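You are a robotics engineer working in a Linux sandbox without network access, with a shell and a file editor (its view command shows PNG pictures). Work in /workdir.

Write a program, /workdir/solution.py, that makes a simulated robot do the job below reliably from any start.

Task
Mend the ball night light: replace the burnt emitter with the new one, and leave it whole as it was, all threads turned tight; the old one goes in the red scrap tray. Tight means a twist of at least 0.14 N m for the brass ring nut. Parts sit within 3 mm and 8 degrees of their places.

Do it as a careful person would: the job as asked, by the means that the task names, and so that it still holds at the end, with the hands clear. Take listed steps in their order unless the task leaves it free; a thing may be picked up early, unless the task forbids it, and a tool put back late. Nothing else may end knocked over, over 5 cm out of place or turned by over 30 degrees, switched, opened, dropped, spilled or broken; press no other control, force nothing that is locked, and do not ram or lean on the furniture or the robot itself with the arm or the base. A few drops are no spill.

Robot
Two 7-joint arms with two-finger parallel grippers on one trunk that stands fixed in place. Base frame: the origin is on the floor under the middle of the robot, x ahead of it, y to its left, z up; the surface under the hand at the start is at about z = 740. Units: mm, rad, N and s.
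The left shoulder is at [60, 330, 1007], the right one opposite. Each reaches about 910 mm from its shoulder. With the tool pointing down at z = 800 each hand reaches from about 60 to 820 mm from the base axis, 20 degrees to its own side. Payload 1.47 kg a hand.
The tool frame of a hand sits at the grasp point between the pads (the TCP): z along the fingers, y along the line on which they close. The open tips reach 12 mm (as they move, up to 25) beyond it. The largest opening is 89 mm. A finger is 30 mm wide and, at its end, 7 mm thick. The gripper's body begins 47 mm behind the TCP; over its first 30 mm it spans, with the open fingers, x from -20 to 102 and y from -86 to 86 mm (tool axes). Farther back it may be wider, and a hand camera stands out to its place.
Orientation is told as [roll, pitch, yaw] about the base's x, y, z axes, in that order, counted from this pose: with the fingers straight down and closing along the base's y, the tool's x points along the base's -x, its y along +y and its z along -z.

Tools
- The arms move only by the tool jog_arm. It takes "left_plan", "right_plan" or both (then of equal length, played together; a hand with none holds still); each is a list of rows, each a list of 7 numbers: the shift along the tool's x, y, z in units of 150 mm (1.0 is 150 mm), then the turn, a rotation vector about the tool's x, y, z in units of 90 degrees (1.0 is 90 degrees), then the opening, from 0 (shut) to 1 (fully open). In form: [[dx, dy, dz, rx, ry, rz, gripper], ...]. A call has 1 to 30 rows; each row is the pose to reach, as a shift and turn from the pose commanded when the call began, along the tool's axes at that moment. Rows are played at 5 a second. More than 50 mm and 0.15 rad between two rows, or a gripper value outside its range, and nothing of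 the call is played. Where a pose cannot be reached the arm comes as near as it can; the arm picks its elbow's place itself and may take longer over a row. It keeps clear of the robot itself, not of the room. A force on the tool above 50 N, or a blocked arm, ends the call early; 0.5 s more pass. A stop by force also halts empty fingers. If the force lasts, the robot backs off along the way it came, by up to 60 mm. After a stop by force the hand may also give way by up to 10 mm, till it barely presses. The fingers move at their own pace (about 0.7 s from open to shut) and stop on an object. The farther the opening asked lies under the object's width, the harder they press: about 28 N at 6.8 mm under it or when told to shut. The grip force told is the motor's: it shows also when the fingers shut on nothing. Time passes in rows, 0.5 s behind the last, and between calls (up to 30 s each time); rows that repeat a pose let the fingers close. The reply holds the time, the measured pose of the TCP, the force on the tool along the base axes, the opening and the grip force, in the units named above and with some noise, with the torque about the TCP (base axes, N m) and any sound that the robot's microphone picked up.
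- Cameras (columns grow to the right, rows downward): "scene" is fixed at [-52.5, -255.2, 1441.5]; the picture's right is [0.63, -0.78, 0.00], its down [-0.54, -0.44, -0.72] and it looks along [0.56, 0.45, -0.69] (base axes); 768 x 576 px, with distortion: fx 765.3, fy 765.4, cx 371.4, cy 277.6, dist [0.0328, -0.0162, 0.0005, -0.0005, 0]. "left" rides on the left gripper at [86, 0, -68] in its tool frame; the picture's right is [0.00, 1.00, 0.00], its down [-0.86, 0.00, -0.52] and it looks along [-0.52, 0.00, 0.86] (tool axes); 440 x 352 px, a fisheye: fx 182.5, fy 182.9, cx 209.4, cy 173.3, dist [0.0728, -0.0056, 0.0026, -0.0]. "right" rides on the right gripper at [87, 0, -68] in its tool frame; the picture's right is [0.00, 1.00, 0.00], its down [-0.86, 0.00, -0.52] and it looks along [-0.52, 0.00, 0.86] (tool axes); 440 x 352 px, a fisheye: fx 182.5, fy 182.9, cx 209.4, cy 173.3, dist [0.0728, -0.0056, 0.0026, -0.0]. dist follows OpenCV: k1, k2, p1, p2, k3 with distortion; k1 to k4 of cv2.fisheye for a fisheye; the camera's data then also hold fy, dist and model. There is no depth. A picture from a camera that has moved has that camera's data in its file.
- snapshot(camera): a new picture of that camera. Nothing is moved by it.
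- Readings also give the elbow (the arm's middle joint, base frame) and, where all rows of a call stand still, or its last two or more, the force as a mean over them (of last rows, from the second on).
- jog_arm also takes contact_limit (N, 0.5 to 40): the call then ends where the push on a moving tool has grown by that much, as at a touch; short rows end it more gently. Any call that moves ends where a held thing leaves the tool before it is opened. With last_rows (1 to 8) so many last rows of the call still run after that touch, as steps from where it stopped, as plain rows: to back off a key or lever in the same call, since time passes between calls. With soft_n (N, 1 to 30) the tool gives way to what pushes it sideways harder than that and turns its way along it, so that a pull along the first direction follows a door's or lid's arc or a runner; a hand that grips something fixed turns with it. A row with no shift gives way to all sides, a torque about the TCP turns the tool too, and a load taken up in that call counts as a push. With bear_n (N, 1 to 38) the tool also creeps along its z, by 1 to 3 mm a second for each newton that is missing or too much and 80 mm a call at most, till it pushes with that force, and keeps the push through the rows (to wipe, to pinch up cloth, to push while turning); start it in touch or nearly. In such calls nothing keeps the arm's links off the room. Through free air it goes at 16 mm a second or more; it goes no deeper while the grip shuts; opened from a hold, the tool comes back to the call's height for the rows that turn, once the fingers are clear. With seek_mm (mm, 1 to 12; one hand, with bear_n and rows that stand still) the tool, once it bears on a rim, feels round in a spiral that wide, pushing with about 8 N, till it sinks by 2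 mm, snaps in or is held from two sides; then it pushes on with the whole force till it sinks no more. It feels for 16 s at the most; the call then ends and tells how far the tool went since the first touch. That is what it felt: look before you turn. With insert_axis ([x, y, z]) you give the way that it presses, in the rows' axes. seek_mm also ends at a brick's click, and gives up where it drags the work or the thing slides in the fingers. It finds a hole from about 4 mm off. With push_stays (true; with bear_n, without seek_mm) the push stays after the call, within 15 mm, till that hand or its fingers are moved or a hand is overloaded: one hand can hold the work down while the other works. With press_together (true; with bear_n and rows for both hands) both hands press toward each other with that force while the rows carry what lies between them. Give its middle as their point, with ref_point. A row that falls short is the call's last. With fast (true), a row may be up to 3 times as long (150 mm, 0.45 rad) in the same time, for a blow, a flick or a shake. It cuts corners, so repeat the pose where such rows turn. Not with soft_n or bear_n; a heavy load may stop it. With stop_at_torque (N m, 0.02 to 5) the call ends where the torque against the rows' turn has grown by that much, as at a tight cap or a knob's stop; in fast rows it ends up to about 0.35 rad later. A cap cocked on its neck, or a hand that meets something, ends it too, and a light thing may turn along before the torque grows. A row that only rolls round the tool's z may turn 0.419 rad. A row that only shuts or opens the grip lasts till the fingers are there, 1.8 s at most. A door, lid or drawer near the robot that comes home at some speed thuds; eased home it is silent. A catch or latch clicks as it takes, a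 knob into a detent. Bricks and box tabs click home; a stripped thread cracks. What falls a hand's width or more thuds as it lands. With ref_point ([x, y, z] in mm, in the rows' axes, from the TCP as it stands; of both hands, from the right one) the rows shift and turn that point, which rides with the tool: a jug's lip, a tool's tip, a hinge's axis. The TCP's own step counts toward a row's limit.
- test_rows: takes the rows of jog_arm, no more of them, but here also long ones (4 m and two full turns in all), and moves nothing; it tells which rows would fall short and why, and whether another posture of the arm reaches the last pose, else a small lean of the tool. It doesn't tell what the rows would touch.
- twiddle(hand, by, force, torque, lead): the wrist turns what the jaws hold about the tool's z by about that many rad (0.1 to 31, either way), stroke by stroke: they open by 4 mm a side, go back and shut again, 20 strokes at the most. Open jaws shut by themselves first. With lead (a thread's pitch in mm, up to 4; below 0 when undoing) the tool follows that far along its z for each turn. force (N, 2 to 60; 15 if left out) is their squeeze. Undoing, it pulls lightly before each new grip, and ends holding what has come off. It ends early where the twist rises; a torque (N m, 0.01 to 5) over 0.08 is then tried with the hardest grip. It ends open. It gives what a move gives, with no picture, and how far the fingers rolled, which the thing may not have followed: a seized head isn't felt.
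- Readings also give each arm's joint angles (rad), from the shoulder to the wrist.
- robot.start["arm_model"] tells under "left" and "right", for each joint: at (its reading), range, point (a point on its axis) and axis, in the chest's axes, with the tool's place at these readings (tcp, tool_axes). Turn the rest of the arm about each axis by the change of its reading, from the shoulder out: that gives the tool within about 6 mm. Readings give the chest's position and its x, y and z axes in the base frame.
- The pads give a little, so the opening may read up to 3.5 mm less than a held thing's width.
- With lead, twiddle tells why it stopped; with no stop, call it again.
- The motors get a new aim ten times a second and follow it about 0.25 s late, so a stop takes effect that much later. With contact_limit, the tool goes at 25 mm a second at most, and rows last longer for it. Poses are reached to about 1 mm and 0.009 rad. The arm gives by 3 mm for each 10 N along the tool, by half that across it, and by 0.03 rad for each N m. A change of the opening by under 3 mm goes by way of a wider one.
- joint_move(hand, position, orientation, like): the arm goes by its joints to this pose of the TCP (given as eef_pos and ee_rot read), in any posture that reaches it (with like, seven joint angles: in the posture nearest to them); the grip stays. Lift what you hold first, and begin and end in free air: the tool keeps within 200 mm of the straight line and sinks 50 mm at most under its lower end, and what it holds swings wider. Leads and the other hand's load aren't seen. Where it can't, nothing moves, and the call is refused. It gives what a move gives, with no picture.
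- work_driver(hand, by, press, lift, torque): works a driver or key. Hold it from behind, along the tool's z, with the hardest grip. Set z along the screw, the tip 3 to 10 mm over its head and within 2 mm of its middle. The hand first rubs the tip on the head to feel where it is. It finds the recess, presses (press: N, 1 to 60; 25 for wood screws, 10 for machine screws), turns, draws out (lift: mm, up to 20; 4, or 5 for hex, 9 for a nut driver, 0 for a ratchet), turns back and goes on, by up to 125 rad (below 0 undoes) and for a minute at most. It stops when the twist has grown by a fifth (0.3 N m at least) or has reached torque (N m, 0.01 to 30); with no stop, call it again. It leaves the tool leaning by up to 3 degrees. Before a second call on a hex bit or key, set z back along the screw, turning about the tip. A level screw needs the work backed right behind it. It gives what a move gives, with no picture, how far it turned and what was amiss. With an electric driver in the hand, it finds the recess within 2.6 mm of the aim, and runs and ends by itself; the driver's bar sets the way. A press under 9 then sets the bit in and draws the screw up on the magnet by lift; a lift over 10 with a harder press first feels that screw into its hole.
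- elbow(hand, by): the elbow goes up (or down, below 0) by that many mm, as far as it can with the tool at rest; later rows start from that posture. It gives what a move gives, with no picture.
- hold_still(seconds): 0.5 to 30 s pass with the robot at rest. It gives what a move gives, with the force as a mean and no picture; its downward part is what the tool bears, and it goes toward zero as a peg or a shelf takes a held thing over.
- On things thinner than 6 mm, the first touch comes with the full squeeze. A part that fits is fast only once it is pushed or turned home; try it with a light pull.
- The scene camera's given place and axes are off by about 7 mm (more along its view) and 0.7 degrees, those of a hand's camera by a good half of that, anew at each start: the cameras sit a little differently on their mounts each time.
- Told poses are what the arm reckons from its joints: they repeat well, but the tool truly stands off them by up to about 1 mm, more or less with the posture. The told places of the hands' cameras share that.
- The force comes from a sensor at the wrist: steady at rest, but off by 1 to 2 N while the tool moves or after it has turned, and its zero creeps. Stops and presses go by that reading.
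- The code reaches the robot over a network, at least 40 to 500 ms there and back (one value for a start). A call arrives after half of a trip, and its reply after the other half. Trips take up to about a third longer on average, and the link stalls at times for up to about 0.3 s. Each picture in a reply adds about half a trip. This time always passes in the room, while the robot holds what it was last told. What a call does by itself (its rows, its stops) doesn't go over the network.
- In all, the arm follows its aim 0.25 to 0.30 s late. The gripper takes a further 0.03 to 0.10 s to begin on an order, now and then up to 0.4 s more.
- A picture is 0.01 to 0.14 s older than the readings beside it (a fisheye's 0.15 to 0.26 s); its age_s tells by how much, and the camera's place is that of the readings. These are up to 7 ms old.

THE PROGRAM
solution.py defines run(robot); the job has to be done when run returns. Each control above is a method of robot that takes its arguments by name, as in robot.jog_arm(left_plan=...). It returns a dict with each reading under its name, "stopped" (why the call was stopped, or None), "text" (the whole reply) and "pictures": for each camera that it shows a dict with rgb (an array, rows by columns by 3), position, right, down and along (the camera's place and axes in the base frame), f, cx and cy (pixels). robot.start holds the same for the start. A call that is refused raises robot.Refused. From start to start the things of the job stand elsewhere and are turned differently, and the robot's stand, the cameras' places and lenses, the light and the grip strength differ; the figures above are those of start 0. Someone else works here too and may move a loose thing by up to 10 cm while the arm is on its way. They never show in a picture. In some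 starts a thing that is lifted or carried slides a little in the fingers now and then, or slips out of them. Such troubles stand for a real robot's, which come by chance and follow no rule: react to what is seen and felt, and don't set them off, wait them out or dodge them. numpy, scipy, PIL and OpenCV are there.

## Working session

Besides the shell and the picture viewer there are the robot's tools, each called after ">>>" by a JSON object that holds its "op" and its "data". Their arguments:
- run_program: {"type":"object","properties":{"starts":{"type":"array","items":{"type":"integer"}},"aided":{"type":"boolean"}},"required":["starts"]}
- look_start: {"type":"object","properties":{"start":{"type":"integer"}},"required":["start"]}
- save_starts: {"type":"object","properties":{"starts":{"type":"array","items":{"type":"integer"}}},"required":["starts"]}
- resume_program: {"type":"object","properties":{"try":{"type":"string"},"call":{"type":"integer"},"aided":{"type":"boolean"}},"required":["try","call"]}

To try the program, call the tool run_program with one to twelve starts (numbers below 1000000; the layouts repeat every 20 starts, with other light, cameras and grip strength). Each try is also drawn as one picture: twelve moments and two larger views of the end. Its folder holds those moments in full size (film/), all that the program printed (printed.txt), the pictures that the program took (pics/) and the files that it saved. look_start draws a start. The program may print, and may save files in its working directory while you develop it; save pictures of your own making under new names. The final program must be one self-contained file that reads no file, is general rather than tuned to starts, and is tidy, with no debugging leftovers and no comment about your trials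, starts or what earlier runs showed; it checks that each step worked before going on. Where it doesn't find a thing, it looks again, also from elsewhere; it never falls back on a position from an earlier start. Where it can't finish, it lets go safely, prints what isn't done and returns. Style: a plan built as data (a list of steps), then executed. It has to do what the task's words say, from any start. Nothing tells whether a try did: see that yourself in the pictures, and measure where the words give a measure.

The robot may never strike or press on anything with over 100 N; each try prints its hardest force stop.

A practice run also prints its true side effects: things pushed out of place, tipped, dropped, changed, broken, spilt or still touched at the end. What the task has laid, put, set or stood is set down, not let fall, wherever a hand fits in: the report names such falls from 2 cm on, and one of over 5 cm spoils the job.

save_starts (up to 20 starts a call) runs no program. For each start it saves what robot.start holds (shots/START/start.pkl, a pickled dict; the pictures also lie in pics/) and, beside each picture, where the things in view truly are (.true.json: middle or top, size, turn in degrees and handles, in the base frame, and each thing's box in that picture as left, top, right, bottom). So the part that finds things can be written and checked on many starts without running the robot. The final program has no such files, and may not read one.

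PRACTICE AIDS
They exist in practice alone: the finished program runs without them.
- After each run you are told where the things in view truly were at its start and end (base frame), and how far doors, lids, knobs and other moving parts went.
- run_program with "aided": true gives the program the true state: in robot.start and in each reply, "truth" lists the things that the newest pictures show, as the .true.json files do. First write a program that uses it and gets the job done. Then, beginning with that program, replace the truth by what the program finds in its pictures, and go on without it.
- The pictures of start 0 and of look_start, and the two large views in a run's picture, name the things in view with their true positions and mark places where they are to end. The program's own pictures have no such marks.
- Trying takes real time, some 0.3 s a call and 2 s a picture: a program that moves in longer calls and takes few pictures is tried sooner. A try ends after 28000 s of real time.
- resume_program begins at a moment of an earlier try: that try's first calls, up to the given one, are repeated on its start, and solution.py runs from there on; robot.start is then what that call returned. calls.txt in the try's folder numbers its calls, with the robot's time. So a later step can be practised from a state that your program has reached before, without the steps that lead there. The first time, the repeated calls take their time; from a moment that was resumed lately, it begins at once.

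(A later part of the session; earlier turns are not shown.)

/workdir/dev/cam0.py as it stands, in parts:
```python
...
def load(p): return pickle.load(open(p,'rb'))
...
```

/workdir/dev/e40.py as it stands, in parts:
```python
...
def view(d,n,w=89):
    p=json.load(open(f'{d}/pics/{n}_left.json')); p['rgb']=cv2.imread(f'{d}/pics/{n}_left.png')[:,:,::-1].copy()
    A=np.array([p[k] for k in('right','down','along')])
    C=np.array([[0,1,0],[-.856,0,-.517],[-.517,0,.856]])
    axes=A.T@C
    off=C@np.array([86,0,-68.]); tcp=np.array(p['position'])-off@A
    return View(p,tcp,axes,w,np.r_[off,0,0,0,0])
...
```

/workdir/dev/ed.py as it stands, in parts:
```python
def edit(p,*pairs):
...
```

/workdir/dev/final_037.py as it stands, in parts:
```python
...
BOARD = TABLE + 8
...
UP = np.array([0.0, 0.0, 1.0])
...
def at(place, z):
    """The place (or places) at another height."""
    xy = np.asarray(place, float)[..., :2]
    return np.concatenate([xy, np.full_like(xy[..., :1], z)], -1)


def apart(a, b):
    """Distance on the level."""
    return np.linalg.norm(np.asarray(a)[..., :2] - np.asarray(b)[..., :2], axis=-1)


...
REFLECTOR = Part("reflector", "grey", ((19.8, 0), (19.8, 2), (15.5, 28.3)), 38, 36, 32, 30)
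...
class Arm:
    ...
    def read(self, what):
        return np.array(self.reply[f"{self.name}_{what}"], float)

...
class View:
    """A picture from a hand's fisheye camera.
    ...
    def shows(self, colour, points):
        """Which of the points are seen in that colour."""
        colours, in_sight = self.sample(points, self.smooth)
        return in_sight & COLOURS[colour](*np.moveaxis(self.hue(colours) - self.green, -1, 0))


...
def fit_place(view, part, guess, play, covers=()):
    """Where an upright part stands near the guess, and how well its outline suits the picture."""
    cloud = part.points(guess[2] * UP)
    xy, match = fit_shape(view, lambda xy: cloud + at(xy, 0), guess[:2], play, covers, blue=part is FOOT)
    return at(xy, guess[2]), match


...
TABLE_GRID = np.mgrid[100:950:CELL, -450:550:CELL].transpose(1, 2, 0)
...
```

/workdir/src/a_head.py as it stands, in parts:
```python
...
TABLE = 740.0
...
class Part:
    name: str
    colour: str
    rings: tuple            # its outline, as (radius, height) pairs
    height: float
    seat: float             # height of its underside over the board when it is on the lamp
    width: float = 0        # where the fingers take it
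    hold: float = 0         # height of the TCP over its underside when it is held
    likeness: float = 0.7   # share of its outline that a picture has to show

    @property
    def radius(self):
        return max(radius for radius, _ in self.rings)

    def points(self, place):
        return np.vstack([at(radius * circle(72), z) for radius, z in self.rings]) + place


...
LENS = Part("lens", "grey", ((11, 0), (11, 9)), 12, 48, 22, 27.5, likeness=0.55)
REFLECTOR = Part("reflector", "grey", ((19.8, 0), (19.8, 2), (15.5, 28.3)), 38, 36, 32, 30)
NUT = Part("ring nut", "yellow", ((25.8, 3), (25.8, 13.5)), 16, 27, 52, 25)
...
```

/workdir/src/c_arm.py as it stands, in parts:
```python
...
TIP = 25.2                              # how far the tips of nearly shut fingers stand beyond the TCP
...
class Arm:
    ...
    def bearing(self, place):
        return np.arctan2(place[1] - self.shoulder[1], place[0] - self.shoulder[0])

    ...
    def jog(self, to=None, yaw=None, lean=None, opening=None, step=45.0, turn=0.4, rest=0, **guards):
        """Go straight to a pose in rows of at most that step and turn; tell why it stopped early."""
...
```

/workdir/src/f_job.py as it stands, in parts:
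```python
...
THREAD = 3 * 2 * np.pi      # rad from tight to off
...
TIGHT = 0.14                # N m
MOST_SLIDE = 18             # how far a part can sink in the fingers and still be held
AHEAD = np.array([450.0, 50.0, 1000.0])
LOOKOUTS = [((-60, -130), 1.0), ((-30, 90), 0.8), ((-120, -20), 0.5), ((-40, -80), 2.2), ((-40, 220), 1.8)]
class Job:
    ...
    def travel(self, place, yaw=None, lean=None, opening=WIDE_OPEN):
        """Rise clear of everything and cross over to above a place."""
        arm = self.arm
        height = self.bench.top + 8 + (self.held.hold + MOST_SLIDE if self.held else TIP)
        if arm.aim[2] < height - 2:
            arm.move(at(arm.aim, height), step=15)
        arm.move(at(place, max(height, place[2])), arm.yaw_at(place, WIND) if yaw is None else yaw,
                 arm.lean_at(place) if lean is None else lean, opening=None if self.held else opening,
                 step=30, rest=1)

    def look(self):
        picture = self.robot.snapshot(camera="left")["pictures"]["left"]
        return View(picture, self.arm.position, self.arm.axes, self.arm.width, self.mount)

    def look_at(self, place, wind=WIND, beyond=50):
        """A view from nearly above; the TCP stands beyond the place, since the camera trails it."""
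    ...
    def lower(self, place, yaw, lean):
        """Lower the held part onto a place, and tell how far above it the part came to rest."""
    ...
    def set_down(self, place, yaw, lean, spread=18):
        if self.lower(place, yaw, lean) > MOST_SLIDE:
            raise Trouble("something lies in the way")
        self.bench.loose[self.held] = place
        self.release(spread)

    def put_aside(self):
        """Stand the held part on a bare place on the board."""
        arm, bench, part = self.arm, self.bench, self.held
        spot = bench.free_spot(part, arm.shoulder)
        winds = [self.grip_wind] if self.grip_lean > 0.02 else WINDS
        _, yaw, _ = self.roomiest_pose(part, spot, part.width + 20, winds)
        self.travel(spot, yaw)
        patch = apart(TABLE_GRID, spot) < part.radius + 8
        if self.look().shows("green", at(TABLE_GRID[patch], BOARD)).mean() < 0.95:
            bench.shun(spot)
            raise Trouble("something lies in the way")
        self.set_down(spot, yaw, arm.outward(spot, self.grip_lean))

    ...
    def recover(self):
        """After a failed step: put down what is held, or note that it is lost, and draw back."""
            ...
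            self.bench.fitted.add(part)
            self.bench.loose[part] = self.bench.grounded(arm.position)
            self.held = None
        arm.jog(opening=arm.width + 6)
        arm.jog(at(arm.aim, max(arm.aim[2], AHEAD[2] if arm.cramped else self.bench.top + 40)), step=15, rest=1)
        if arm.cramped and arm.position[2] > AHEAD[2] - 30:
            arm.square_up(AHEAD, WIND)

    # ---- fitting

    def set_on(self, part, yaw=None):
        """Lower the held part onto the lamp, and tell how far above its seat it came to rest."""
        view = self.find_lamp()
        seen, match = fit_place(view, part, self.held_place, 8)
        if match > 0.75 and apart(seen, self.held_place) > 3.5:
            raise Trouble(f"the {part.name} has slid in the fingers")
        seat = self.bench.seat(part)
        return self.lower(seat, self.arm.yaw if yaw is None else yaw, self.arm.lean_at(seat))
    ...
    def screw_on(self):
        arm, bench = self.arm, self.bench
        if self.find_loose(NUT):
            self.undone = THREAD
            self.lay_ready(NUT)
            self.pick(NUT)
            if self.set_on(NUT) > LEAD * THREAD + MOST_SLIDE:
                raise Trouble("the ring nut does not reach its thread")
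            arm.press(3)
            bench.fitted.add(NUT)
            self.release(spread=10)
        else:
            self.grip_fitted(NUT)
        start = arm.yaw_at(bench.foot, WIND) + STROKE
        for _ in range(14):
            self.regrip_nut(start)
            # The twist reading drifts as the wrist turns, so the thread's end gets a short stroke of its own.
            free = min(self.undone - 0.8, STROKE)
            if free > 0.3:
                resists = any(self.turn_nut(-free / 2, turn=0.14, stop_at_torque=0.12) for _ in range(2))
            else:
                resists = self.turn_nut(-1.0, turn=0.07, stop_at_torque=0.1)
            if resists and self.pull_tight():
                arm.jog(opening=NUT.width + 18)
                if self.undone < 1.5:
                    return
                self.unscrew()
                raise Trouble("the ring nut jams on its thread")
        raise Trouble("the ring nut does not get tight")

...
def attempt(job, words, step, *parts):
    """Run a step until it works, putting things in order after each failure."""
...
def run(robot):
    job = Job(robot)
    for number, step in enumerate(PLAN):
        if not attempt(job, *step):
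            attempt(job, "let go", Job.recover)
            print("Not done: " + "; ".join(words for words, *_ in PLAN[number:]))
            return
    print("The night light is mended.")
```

View /workdir/runs/039_start133/film.png

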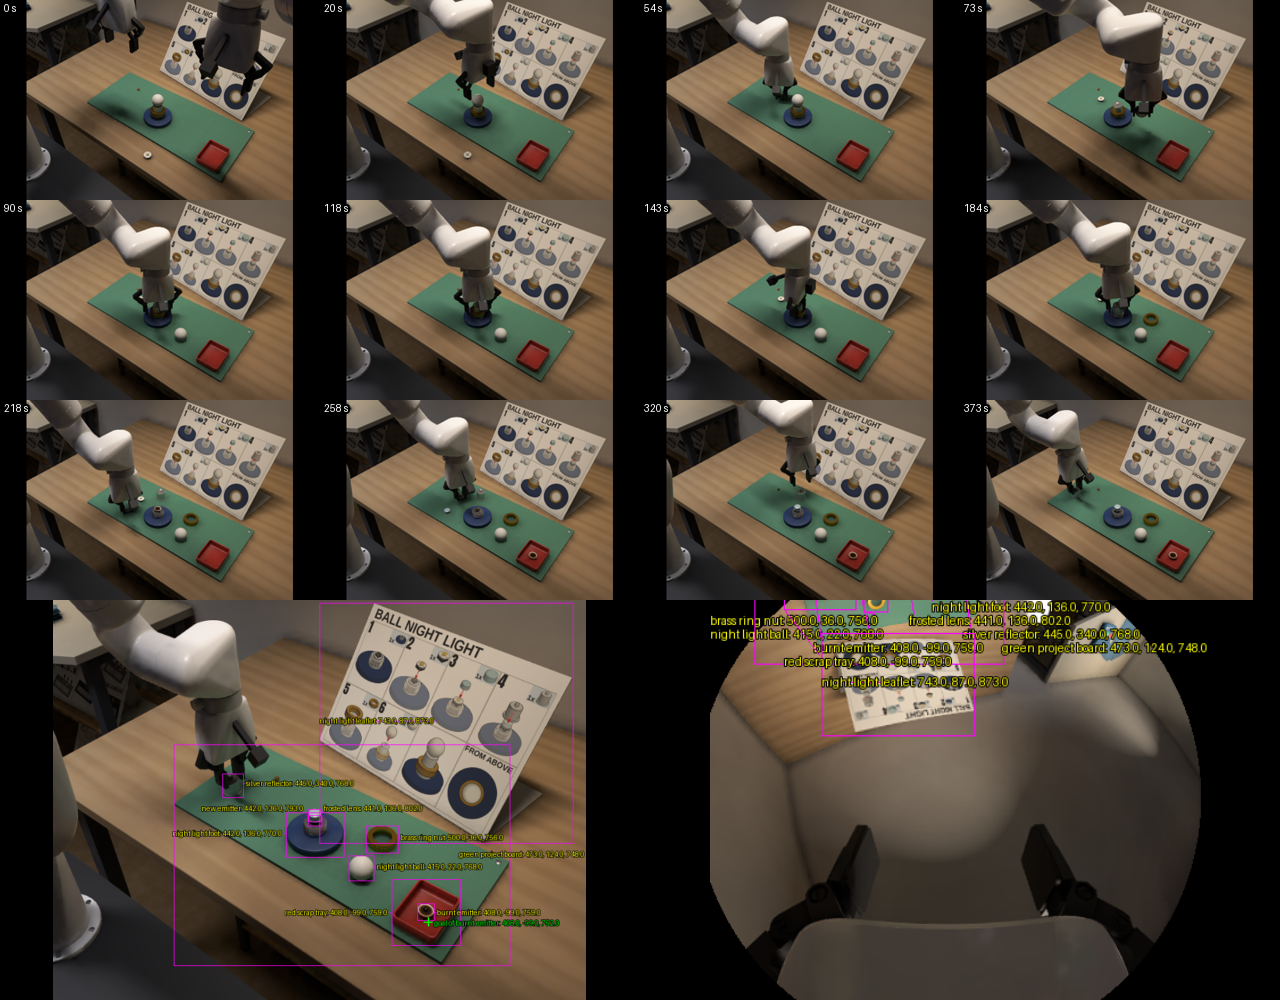

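```bash
cd /workdir && cat dev/mont.py; python dev/mont.py runs/039_start133/pics 3 1.2 219_left 227_left 235_left 239_left 251_left 261_left 2>&1 | tail -3; ls -la /tmp/a.png; cat dev/res.py; cat src/y_log.py; cat src/z_tail.py; cat dev/mk.sh
```

```text
import sys, cv2, numpy as np
# usage: mont.py dir cols scale [crop x0,y0,x1,y1] names...
d,cols,k=sys.argv[1],int(sys.argv[2]),float(sys.argv[3]); names=sys.argv[4:]
crop=None
if ',' in names[0]: crop=[int(v) for v in names[0].split(',')]; names=names[1:]
ims=[]
for n in names:
    im=cv2.imread(f'{d}/{n}.png')
    if crop: im=im[crop[1]:crop[3],crop[0]:crop[2]]
    im=cv2.resize(im,None,fx=k,fy=k,interpolation=cv2.INTER_CUBIC)
    im=(255*(im/255.)**0.8).astype(np.uint8)
    cv2.putText(im,n,(5,20),0,0.7,(0,255,255),2); ims.append(im)
h=max(i.shape[0] for i in ims); w=max(i.shape[1] for i in ims)
ims=[np.pad(i,((0,h-i.shape[0]),(0,w-i.shape[1]),(0,0))) for i in ims]
while len(ims)%cols: ims.append(ims[0]*0)
cv2.imwrite('/tmp/a.png',np.vstack([np.hstack(ims[i:i+cols]) for i in range(0,len(ims),cols)]))
-rw-r--r-- 1 agent agent 1582776 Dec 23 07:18 /tmp/a.png
"""python dev/res.py RUN_DIR WORDS_PREFIX [exp.py | nsteps] -> dev build that resumes at that step"""
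import sys,glob,pickle,zlib,base64,os
sts=[pickle.load(open(f,'rb')) for f in sorted(glob.glob(sys.argv[1]+'/state_*.pkl'))]
st=[s for s in sts if s['words'].startswith(sys.argv[2])][0]; a=sys.argv[3] if len(sys.argv)>3 else '99'
open('/tmp/state.py','w').write('\nSTATE=%r\n'%base64.b64encode(zlib.compress(pickle.dumps(st)))+('STEPS=%s\n'%a if a.isdigit() else open(a).read()))
os.system('dev/mk.sh dev /tmp/state.py'); print('call',st['k'])


import json, traceback, time
class Spy:
    """dev only: logs every call"""
    def __init__(s, robot):
        s.r = robot; s.start = robot.start; s.Refused = robot.Refused; s.k = 0; s.T = {}; s.last = robot.start
        s.f = open('log.txt', 'w'); s.j = open('snaps.jsonl', 'w'); s.upd(robot.start); s.tag = ''; s.extra = {}
    def say(s, *a): print(*a, file=s.f, flush=True)
    def upd(s, r):
        t = r.get('truth') or []
        if isinstance(t, dict): t = t.get('things', [])
        s.seen = {}
        for x in t:
            if 'centre' in x:
                n = x['name'].split()[-1] if 'emitter' not in x['name'] else x['name'].split()[0]
                v = [*x['centre'], x['yaw'], x['tilt'], x['foot_top_z'][0]]
                if s.T.get(n) != v and s.k: s.say('      T', n, *[int(q) for q in v])
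                s.T[n] = v; s.seen[n] = v
    def __getattr__(s, f):
        def call(**kw):
            import sys
            fr = sys._getframe(1); st = []
            while fr and len(st) < 14 and fr.f_code.co_name != 'run': st.append(fr.f_code.co_name); fr = fr.f_back
            st = '/'.join(x for x in st[::-1] if x not in ('call', 'jog', 'execute', 'attempt', 'att', 'g', 'move', 'look', '<genexpr>', '<listcomp>'))
            try: r = getattr(s.r, f)(**kw)
            except Exception as e: s.k += 1; s.say(s.k, f, 'REFUSED', e); raise
            s.k += 1
            if f == 'snapshot':
                s.say(s.k, 'snap', s.tag, st); s.upd(r); n = kw['camera']
                print(json.dumps({'k': s.k, 'cam': n, 'tag': s.tag or st, 'tcp': list(s.last.get(n + '_eef_pos', [])), 'rot': list(s.last.get(n + '_ee_rot', [])), 'w': s.last.get(n + '_grip_width'), 'T': s.T, 'seen': list(s.seen), **s.extra}), file=s.j, flush=True); s.tag = ''
            elif f != 'test_rows':
                n = kw.get('hand') or ('left' if 'left_plan' in kw else 'right'); s.last = r
                ex = [l[:110] for l in r['text'].split('\n') if l and not l.startswith(('left', 'right', 'chest', 'clock'))]
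                o = {k: (round(v, 2) if isinstance(v, float) else v) for k, v in kw.items() if 'plan' not in k and k not in ('hand', 'position', 'orientation', 'like')}
                c = lambda v: ','.join('%g' % x for x in v)
                s.say(s.k, st, '' if f == 'jog_arm' else f, n[0], 't%g' % r['clock'], c(r[n + '_eef_pos']), 'r', c(r[n + '_ee_rot']), 'F', c(r[n + '_ft_force']), 'Tz', r[n + '_wrist_torque'][2], 'w', r[n + '_grip_width'], 'g', r[n + '_grasp_force'], 'j7', ','.join('%.1f' % q for q in r[n + '_joint angles']), o or '', ex or '')
            else: s.say(s.k, 'test', r['text'][:200])
            return r
        return call


import pickle, zlib, base64
_run = run
def run(robot):
    import builtins
    S = Spy(robot); G = globals(); np.set_printoptions(precision=1, suppress=True, linewidth=200)
    def show(v):
        if isinstance(v, Part): return v.name.split()[0]
        if isinstance(v, (complex, np.complexfloating)): return '%.1fdeg|%.2f' % (np.degrees(np.angle(v)) / 4, abs(v))
        if isinstance(v, (float, np.floating)): return '%.2f' % v
        if isinstance(v, (tuple, list)): return ' '.join(show(x) for x in v[:7])
        if isinstance(v, np.ndarray): return str(v) if v.size < 10 and v.ndim < 2 else '%dx%s' % (len(v), (100 * v.mean(0)).astype(int)) if v.ndim == 2 and v.shape[1] == 3 and len(v) else ''
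        if isinstance(v, Oblong): return '%s %.0f %s' % (v.middle, np.degrees(v.yaw), v.half)
        return str(v) if v is None or isinstance(v, (bool, np.bool_, int, str)) else ''
    def logged(f):
        def g(*a, **k):
            r = f(*a, **k); S.say('    #', f.__name__, show(a[:3]), '->', show(r)); return r
        return g
    for n in LOGGED:
        if '.' in n: c, m = n.split('.'); setattr(G[c], m, logged(getattr(G[c], m)))
        else: G[n] = logged(G[n])
    _look = Job.look
    def look(self): S.extra = {'mount': list(self.mount)}; return _look(self)
    Job.look = look
    _att = attempt
    def att(job, words, *a):
        S.say('##', words); b = job.bench
        pickle.dump({'k': S.k, 'words': words, 'job': {k: v for k, v in job.__dict__.items() if k in ('mount', 'told_mount', 'undone')},
            'board': b.board and b.board.__dict__, 'tray': b.tray and b.tray.__dict__, 'foot': b.foot, 'clutter': b.clutter, 'fitted': [p.name for p in b.fitted], 'loose': {p.name: v for p, v in b.loose.items()},
            'start': {'arm_model': S.start['arm_model'], 'pictures': {'left': {k: v for k, v in S.start['pictures']['left'].items() if k != 'rgb'}}}}, open('state_%03d.pkl' % S.k, 'wb'))
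        return _att(job, words, *a)
    G['attempt'] = att
    def pr(*a, **k):
        if k: return builtins.print(*a, **k)
        S.say('## !!', *a); builtins.print(str(a[0])[:90])
    G['print'] = pr
    try:
        if 'STATE' in G:
            st = pickle.loads(zlib.decompress(base64.b64decode(G['STATE']))); P = {p.name: p for p in G.values() if isinstance(p, Part)}
            S.start = {**robot.start, **st['start']}; S.k = st['k']
            if 'left_eef_pos' not in S.start: S.start.update({k: v for k, v in S.hold_still(seconds=0.5).items() if k != 'pictures'})
            job = Job(S); job.__dict__.update(st['job']); b = job.bench
            b.board, b.tray, b.foot, b.clutter = Oblong(**st['board']), Oblong(**st['tray']), st['foot'], st['clutter']
            b.fitted = {P[n] for n in st['fitted']}; b.loose = {P[n]: v for n, v in st['loose'].items()}
            if 'experiment' in G: G['experiment'](job, S)
            else:
                for step in PLAN[[s[0] for s in PLAN].index(st['words']):][:G['STEPS']]:
                    if not att(job, *step): break
        else: _run(S)
    except Exception: S.say(traceback.format_exc()); builtins.print(traceback.format_exc()[-200:])
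    S.snapshot(camera='left'); S.snapshot(camera='scene')
LOGGED = ['fit_place', 'find_spots', 'tray_in', 'fit_mount', 'post_turn', 'socket_turn', 'middle_suits', 'darkest_spot', 'Job.roomiest_pose', 'Arm.touch_down']
#!/bin/bash
cd /workdir; if [ "$1" = final ]; then cat src/[a-x]_*.py > solution.py; else cat src/[a-z]_*.py $2 > solution.py; fi; python -m pyflakes solution.py 2>/dev/null; python -c "exec(open('solution.py').read())"; wc -l solution.py
```

View /tmp/a.png

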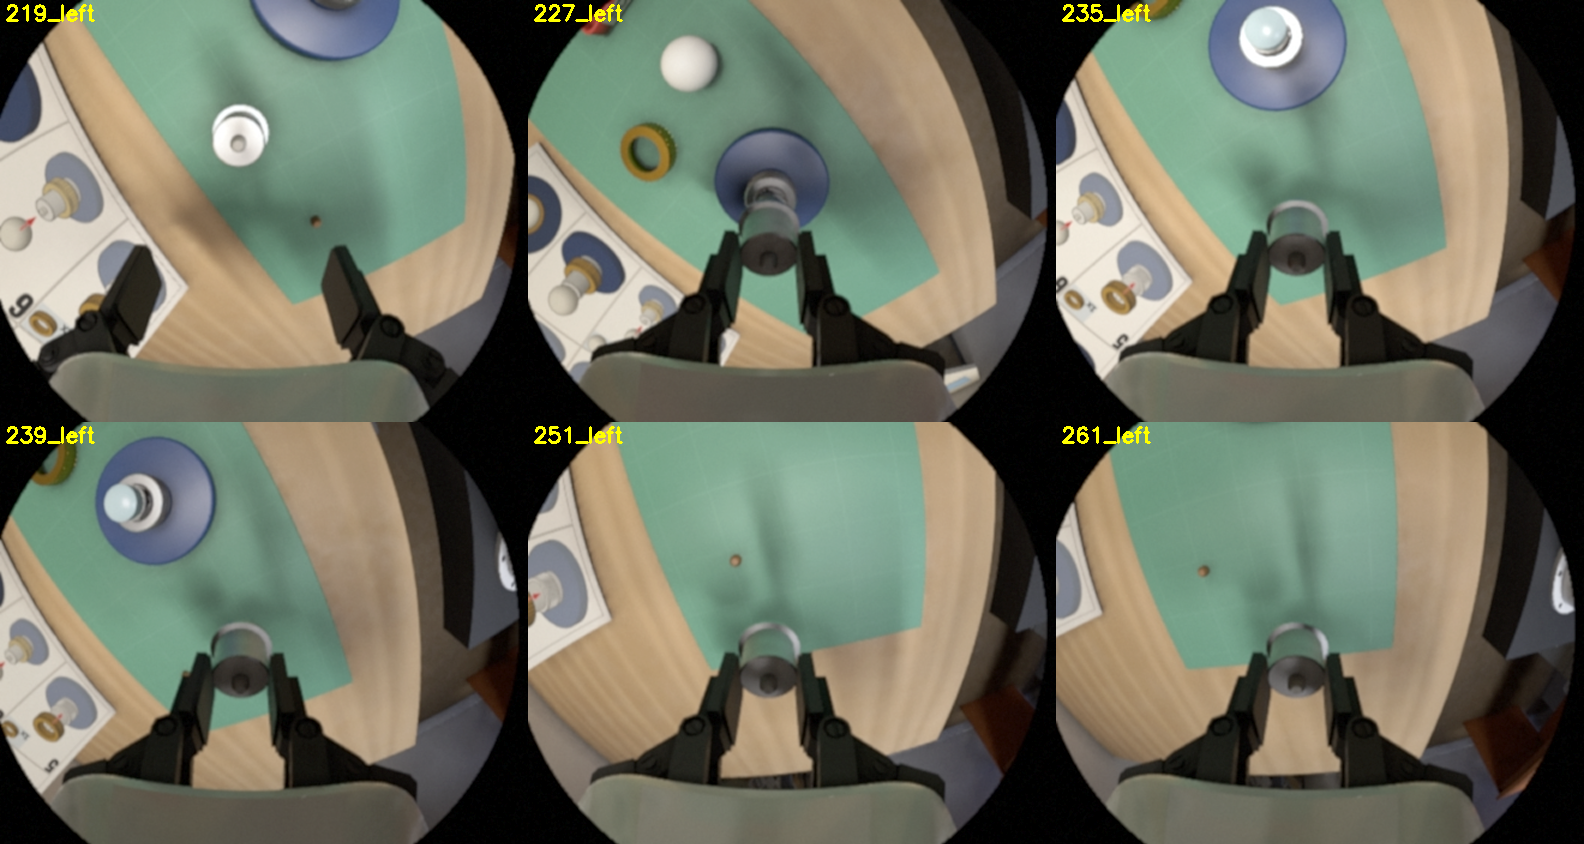

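```bash
cd /workdir && cat runs/039_start133/pics/235_left.json | head -c 900; echo; cat dev/ed.py; cat > dev/e51.py <<'EOF'
import json, cv2, numpy as np
exec(open('dev/final_037.py').read())
np.set_printoptions(precision=1, suppress=True)
C = np.array([[0, 1, 0], [-0.857, 0, -0.515], [-0.515, 0, 0.857]])
for n in (227, 235, 237, 239, 241, 243, 245, 247, 249, 251, 259, 261):
    p = json.load(open(f'runs/039_start133/pics/{n}_left.json'))
    p['rgb'] = cv2.imread(f'runs/039_start133/pics/{n}_left.png')[..., ::-1]
    cam = np.array([p[k] for k in ('right', 'down', 'along')])
    axes = Rotation.from_matrix(cam.T @ C).as_matrix()
    tcp = np.array(p['position']) - axes @ [86, 0, -68]
    v = View(p, tcp, axes, 31, np.r_[cam @ (p['position'] - tcp), 0, 0, 0, 0])
    best = max((fit_place(v, REFLECTOR, tcp - (30 + s) * UP, 6)[::-1] + (s,) for s in range(0, 30, 2)), key=lambda r: r[0] - 0.02 * apart(r[1], tcp))
    patch = apart(TABLE_GRID, tcp) < 27.8
    print(n, tcp, 'slide', best[2], 'match %.2f' % best[0], 'off', (best[1] - tcp) @ axes, 'green %.3f' % v.shows('green', at(TABLE_GRID[patch], BOARD)).mean())
EOF
python dev/e51.py
```

```text
{"position": [439.6, 169.3, 931.7], "right": [-0.8934, 0.4492, 0.0003], "down": [0.3851, 0.7653, 0.5158], "along": [0.2316, 0.4609, -0.8568], "f": 182.5, "cx": 209.4, "cy": 173.3, "fy": 182.9, "dist": [0.0728, -0.0056, 0.0026, -0.0], "model": "fisheye", "age_s": 0.21}
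def edit(p,*pairs):
    p='/workdir/src/'+p; s=open(p).read()
    for a,b in pairs:
        if isinstance(a,tuple):
            i=s.index(a[0]); j=s.index(a[1],i); s=s[:i]+b+s[j:]
        else:
            assert s.count(a)==1,(a,s.count(a)); s=s.replace(a,b)
    open(p,'w').write(s)
227 [441.4 137.2 863.4] slide 20 match 0.79 off [ 0.6 -6.8 50. ] green 0.002
235 [478.2 246.2 863.8] slide 18 match 0.98 off [ 2.7 -6.7 48. ] green 0.897
237 [526.  213.6 863.3] slide 18 match 0.96 off [ 2.7 -6.8 48. ] green 0.892
239 [422.1 249.9 864.3] slide 18 match 0.98 off [ 2.6 -6.7 48. ] green 0.882
241 [470.5 302.2 863.4] slide 16 match 0.96 off [ 3.9 -6.9 46. ] green 0.909
243 [520.1 255.4 863.9] slide 18 match 0.91 off [ 2.7 -6.8 48. ] green 0.904
245 [414.5 306.4 864. ] slide 16 match 0.96 off [ 3.8 -6.8 46. ] green 0.873
247 [554.1 160.3 864.1] slide 18 match 0.91 off [ 2.6 -6.8 48. ] green 0.892
249 [554.2 109.8 863.9] slide 18 match 0.89 off [ 2.7 -6.9 48. ] green 0.905
251 [504.8 340.8 863.8] slide 18 match 0.94 off [ 2.6 -6.8 48. ] green 0.922
259 [504.2 339.6 863.4] slide 18 match 0.91 off [ 2.6 -6.9 48. ] green 0.925
261 [444.4 340.2 863.9] slide 18 match 0.89 off [ 2.4 -6.8 48. ] green 0.944
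```

```bash
cd /workdir && cat > /tmp/e.py <<'EOF'
import sys; sys.path.insert(0, 'dev')
from ed import edit
edit('a_head.py',
 ("    likeness: float = 0.7 ", "    slide: float = 18       # how far it can sink in the fingers and still be held\n    likeness: float = 0.7 "),
 ("38, 36, 32, 30)", "38, 36, 32, 30, slide=28)"))
edit('f_job.py',
 ("MOST_SLIDE = 18             # how far a part can sink in the fingers and still be held\n", ""),
 ("self.held.hold + MOST_SLIDE", "self.held.hold + self.held.slide"),
 ("self.lower(place, yaw, lean) > MOST_SLIDE", "self.lower(place, yaw, lean) > self.held.slide"),
 ("LEAD * THREAD + MOST_SLIDE", "LEAD * THREAD + NUT.slide"),
 ("""        self.travel(spot, yaw)
        patch = apart(TABLE_GRID, spot) < part.radius + 8
        if self.look().shows("green", at(TABLE_GRID[patch], BOARD)).mean() < 0.95:
""", """        view = self.look_at(spot, yaw - arm.bearing(spot), beyond=30)       # so the part does not hide the spot
        patch = apart(TABLE_GRID, spot) < part.radius + 8
        if view.shows("green", at(TABLE_GRID[patch], BOARD)).mean() < 0.95:
"""),
 ("""    # ---- fitting
""", '''    def let_go(self):
        """The last resort: leave the held part on whatever it touches straight below."""
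        if self.held:
            self.arm.jog(at(self.arm.aim, TABLE + TIP), step=2, contact_limit=2)
            self.held = None
        self.recover()

    # ---- fitting
'''),
 ("""            attempt(job, "let go", Job.recover)
""", """            if not attempt(job, "put things down", Job.recover):
                attempt(job, "let go", Job.let_go)
"""))
EOF
python /tmp/e.py; grep -n "MOST_SLIDE" src/*; dev/mk.sh final; sed -n 1,200p dev/fake.py | cut -c1-220
```

```text
1229 solution.py
"""toy kinematic robot + renderer for logic tests: python dev/fake.py LAYOUT SEED PTROUBLE"""
import sys,os,pickle,json,glob,copy,numpy as np,cv2
cv2.setNumThreads(1)
G={}; exec(compile(open('/workdir/solution.py').read(),'solution.py','exec'),G); globals().update({k:v for k,v in G.items() if k[0]!='_' and k!='print'})
NOCL=np.zeros(TABLE_GRID.shape[:2],bool)
class Fake:
    class Refused(Exception): pass
    def __init__(s,n,seed,pt):
        N=n; n%=20; s.start=pickle.load(open(f'/workdir/shots/{n}/start.pkl','rb')); s.start.pop('truth',None); s.rng=np.random.default_rng(seed); s.pt=pt; T={}; s.ev=[]
        for f in glob.glob(f'/workdir/shots/{n}/pics/*.true.json'):
            for t in json.load(open(f))['things']:
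                if 'centre' in t: T[t['name'].split()[-1]]=(np.array(t['centre']),np.radians(t['yaw']))
        if N>=100:
            g=np.random.default_rng(N); U=g.uniform; B=np.array([U(375,480) if N%3 else U(480,740),U(0,150)]); a=U(-.17,.17); A=toward(np.array([a,a+QUARTER]))
            while True:
                f,t,e=U([-56,-55],[58,75]),U([-112,-230],[112,-30]),U([-180,-240],[100,40]); ty=U(0,7); O=Oblong(t,ty-a,TRAY_HALF)
                if -128.5<e[0]<-120: e[0]=U(-133,-128.5)
                if -O.depth(f)>62 and -O.depth(e)>30 and apart(e,f)>88 and apart(B+f@A,(60,330))<745: break
            T={'board':(B,a-QUARTER),'tray':(B+t@A,ty),'foot':(B+f@A,U(0,7)),'emitter':(B+e@A,U(0,7))}; s.info=[int(apart(T[k][0],(60,330))) for k in('foot','tray','emitter')]
        s.b=b=Bench(); b.board=Oblong(T['board'][0][:2],T['board'][1],BOARD_HALF); b.tray=Oblong(T['tray'][0][:2],T['tray'][1],TRAY_HALF); b.foot=at(T['foot'][0],BOARD); s.fy=T['foot'][1]
        s.P={p:b.seat(p) for p in b.fitted}; s.P[NEW]=b.grounded(T['emitter'][0]); s.ey=T['emitter'][1]; s.on=set(b.fitted)
        s.p=np.array(s.start['left_eef_pos']); s.R=tool_axes(0); s.yaw=2*np.pi*(s.start["left_joint angles"][6]>0); s.w=89; s.h=None; s.nut=0; s.t=0; s.F=np.zeros(3); s.Tz=0; s.calls=0; s.pics=0
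        c=s.start['pictures']['left']; s.cp=(np.array(c['position'])-s.p)@s.R; s.ca=np.array([c[k] for k in('right','down','along')])@s.R
    def reply(s,stop=None,txt=''):
        r=dict(s.start); s.calls+=1; az=np.arctan2(s.p[1]-330,s.p[0]-60); j=s.yaw-az-np.pi; assert abs(j)<3.1 or s.calls<3,j
        r.update({'left_eef_pos':s.p.round(1).tolist(),'left_ee_rot':Rotation.from_matrix(s.R@FINGERS_DOWN).as_euler('xyz').round(3).tolist(),'left_grip_width':s.w,'left_ft_force':s.F.tolist(),'left_wrist_torque':[0,0,s.
    def joint_move(s,hand,position,orientation,like):
        if hand=='left': s.p=np.array(position,float); s.R=tool_axes(orientation[2]); s.yaw=np.arctan2(s.p[1]-330,s.p[0]-60)+np.pi+like[6]
        return s.reply()
    def hold_still(s,**k): return s.reply()
    def floor(s,p,q,push=False):
        if apart(q,s.b.foot)<2.5:
            z=BOARD+p.seat
            if p is NEW and p not in s.on and not(push and abs(wrap(s.ey-s.fy,QUARTER))<.1): z+=6
            if p is NUT: z+=LEAD*(np.clip(s.nut,0,THREAD) if p in s.on else THREAD)
            return z
        if apart(q,s.b.foot)<20: return BOARD+p.seat+8
        for o,r in s.P.items():
            if o is not p and o not in s.on and apart(q,r)<p.radius+o.radius-3: return r[2]+o.height
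        return s.b.grounded(q)[2]
    def blocked(s,p,R,push):
        if s.h:
            q=p+R@s.off
            if q[2]<s.floor(s.h,q,push)-.01: return True
        if p[2]>900: return False
        B=Bench(); B.__dict__.update(s.b.__dict__); B.fitted=set(); B.loose={}; B.clutter=NOCL; pts=B.obstacles(None,at(p,TABLE)); pts=[pts[apart(pts,s.b.foot)>30]]+[np.vstack([o.points(q),q+o.height*UP,q+[3,0,o.height-(
        pts=np.vstack(pts); pts=pts[(apart(pts,p)<110)&(pts[:,2]>p[2]-36)]
        return len(pts) and clearance(pts,p,R,s.w+.2)<0
    def rnd(s,part,q,d):
        B=Bench(); B.__dict__.update(s.b.__dict__); B.loose={o:r for o,r in s.P.items() if o not in s.on}
        for _ in range(999):
            r=q+at(s.rng.uniform(0,d)*toward(s.rng.uniform(0,7)),0); d+=.1
            if B.room(r,part)>part.radius+12 and B.board.depth(r)>part.radius: return B.grounded(r)
    def drop(s,slip=False):
        p,q=s.h,s.P[s.h]; s.h=None
        if apart(q,s.b.foot)<2.5 and (not slip or (p not in(NEW,BALL,BURNT) and s.rng.random()<.6)):
            q[2]=s.floor(p,q)
            if p is NUT and p not in s.on: s.nut=THREAD
            s.on.add(p)
        elif slip or apart(q,s.b.foot)<50: s.P[p]=s.rnd(p,q,40)
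        else:
            if q[2]-s.b.grounded(q)[2]>15: s.ev.append('FALL '+p.name)
            s.P[p]=s.b.grounded(q)
    def jog_arm(s,left_plan,contact_limit=None,bear_n=None,stop_at_torque=None,**k):
        p0,R0=s.p.copy(),s.R.copy(); txt=''; assert len(left_plan)<=30; s.t+=.8; s.F=np.zeros(3); last=np.zeros(6)
        if s.rng.random()<s.pt:
            c=[o for o in s.P if o not in s.on and o is not s.h and o is not BURNT and(apart(s.P[o],s.p)>5 or s.p[2]>800)]
            if c: o=min(c,key=lambda o:apart(s.P[o],s.p)); s.P[o]=s.rnd(o,s.P[o],100); s.ev.append('move '+o.name)
        for row in left_plan:
            row=np.array(row); assert 0<=row[6]<=1 and np.linalg.norm(row[:3]-last[:3])*150<=50; last=row
            p=p0+R0@row[:3]*150; R=R0@Rotation.from_rotvec(row[3:6]*QUARTER).as_matrix(); s.t+=.2
            ln=R[:2,2]@unit(p[:2]-[60,330]); lim=np.interp(p[2],[780,850,980],[np.interp(np.arcsin(ln),[-.4,0,.4,.7,1],r) for r in([620,725,814,860,878],[615,719,814,866,892],[580,687,792,856,896])])
            if apart(p,(60,330))>lim+2 and 'FAR' not in s.ev: s.ev.append('FAR')
            if bear_n:
                p=s.p.copy()
                while not s.blocked(p-.5*UP,R,bear_n>6): p-=.5*UP
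            elif p[2]<s.p[2]-.6 and s.blocked(p,R,False):
                for i in range(99):
                    if not s.blocked(p,R,False): break
                    p=p+.5*UP
                s.p=p
                if s.h: s.P[s.h]=p+R@s.off
                if not contact_limit and abs(row[2])*150>1.5: s.ev.append('HIT')
                return s.reply('touch')
            d=Rotation.from_matrix(R@s.R.T).as_rotvec()@-R[:,2]; s.yaw+=d; dp=p-s.p; s.p,s.R=p,R
            if s.h:
                h=s.h; q=s.P[h]=p+R@s.off
                if h is NEW: s.ey+=d
                if h is NUT and h in s.on:
                    s.nut=min(THREAD+.01,s.nut+d); s.Tz=-min(0,s.nut)*.55
                    if stop_at_torque and s.Tz>stop_at_torque: return s.reply('torque')
                    if s.nut<THREAD and apart(dp,(0,0))>2:
                        s.b.foot=s.b.foot+at(dp,0)
                        for o in s.on-{NUT}: s.P[o]=s.b.seat(o)
                if h in s.on and q[2]>s.floor(h,q)+3:
                    if h is NUT and s.nut<THREAD: s.F[2]=-9
                    else: s.on.discard(h)
                elif h in(NEW,BALL) and h not in s.on and bear_n and q[2]<BOARD+h.seat+1: s.on.add(h); txt='heard: snap'
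                if h not in s.on and np.linalg.norm(dp)>2 and s.rng.random()<s.pt/2: s.ev.append('slip '+h.name); s.drop(True); s.w=row[6]*89; return s.reply('left the tool')
            w=row[6]*89
            if s.h and w>s.h.width: s.drop(); s.Tz=0
            if not s.h:
                for o,q in sorted(s.P.items(),key=lambda e:-e[0].width):
                    l=(q-p)@R
                    if w<o.width<=s.w and abs(l[0])<15 and abs(l[1])<8 and abs(l[2]-o.hold)<6: s.h=o; s.off=l*[1,0,1]; s.w=o.width; break
                else: s.w=w
        return s.reply(None,txt)
    def snapshot(s,camera):
        r=s.reply(); s.pics+=1
        if camera!='left': return r
        c=dict(s.start['pictures']['left']); c['position']=(s.p+s.R@s.cp).tolist(); c['right'],c['down'],c['along']=(s.ca@s.R.T).tolist()
        v=View(c,s.p,s.R,s.w,np.r_[s.ca@s.cp+[1,-1,1],.003,-.002,.002,0]); im=np.full((704,880,3),(150,118,88),np.uint8)
        def poly(pts,col,hull=True):
            if hull and unit(pts.mean(0)-v.origin)@v.axes[2]<.2: return
            u=np.rint((v.project(pts)*2+.5).clip(-3000,3000)*16).astype(np.int32); cv2.fillPoly(im,[cv2.convexHull(u) if hull else u],col,cv2.LINE_8,4)
        b=s.b; poly(at(b.board.border(200),BOARD),(80,110,88),False); poly(np.vstack([at(b.tray.border(40),z) for z in(BOARD,TRAY_RIM)]),(150,48,40)); poly(FOOT.points(b.foot),(50,55,76)); poly(np.vstack([b.foot+at(20*ci
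        poly(np.vstack([b.foot+at(8.5*toward(s.fy+np.arange(.5,4)*QUARTER),z) for z in(40,44)]),(220,210,200))
        for o,q in sorted(s.P.items(),key=lambda e:e[1][2]+e[0].height):
            poly(o.points(q),(150,120,50) if o is NUT else (130,124,118) if o is REFLECTOR else (200,190,181))
            if o in(NEW,BURNT):
                poly(q+at(4*circle(20),12),(200,160,60) if o is NEW else (40,38,36))
                for k in range(4): poly(q+at(8.3*toward(s.ey+k*QUARTER)+circle(9),10),(30,30,30))
        im=cv2.resize(im,(440,352),interpolation=cv2.INTER_AREA); im[cv2.dilate(v.free,np.ones((5,5)))==0]=15
        c['rgb']=(im+s.rng.normal(0,1.5,im.shape)).clip(0,255).astype(np.uint8); r['pictures']={'left':c}; return r
if __name__=='__main__':
    n,seed,pt=int(sys.argv[1]),int(sys.argv[2]),float(sys.argv[3]); d=f'/tmp/fk{n}_{seed}'; os.makedirs(d,exist_ok=True); os.chdir(d)
    F=Fake(n,seed,pt); out=sys.stdout; sys.stdout=open('printed.txt','w'); G['run'](F); sys.stdout.close(); sys.stdout=out
    ok=F.on=={NEW,LENS,REFLECTOR,NUT,BALL} and F.nut<-.26 and F.b.tray.depth(F.P[BURNT])>5 and not F.h; L=open('printed.txt').read().strip().split('\n')
    print(n,seed,'OK' if ok else 'FAIL',round(F.t),F.calls,F.pics,len(L)-1,len(F.ev),getattr(F,'info',''),[e for e in F.ev if e[0] in "HF"],"" if ok and "mended" in L[-1] else (F.ev[-3:],L[-3:-1]))
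```

```bash
cd /workdir; nproc; (for i in 0 3 12 13 14 101 102 105; do echo "$i 1 0.01"; done | timeout 550 xargs -P 4 -L1 python dev/fake.py); dev/mk.sh
```

```text
2
0 1 OK 455 269 34 0 2  [] 
3 1 OK 559 344 63 2 3  [] 
12 1 OK 555 339 55 3 4  [] 
13 1 OK 613 396 89 3 4  [] 
102 1 OK 458 269 34 0 1 [491, 644, 570] [] 
101 1 OK 491 301 47 1 3 [506, 658, 602] [] 
14 1 OK 589 382 77 5 11  [] 
105 1 OK 453 265 32 0 1 [615, 604, 552] [] 
1322 solution.py
```

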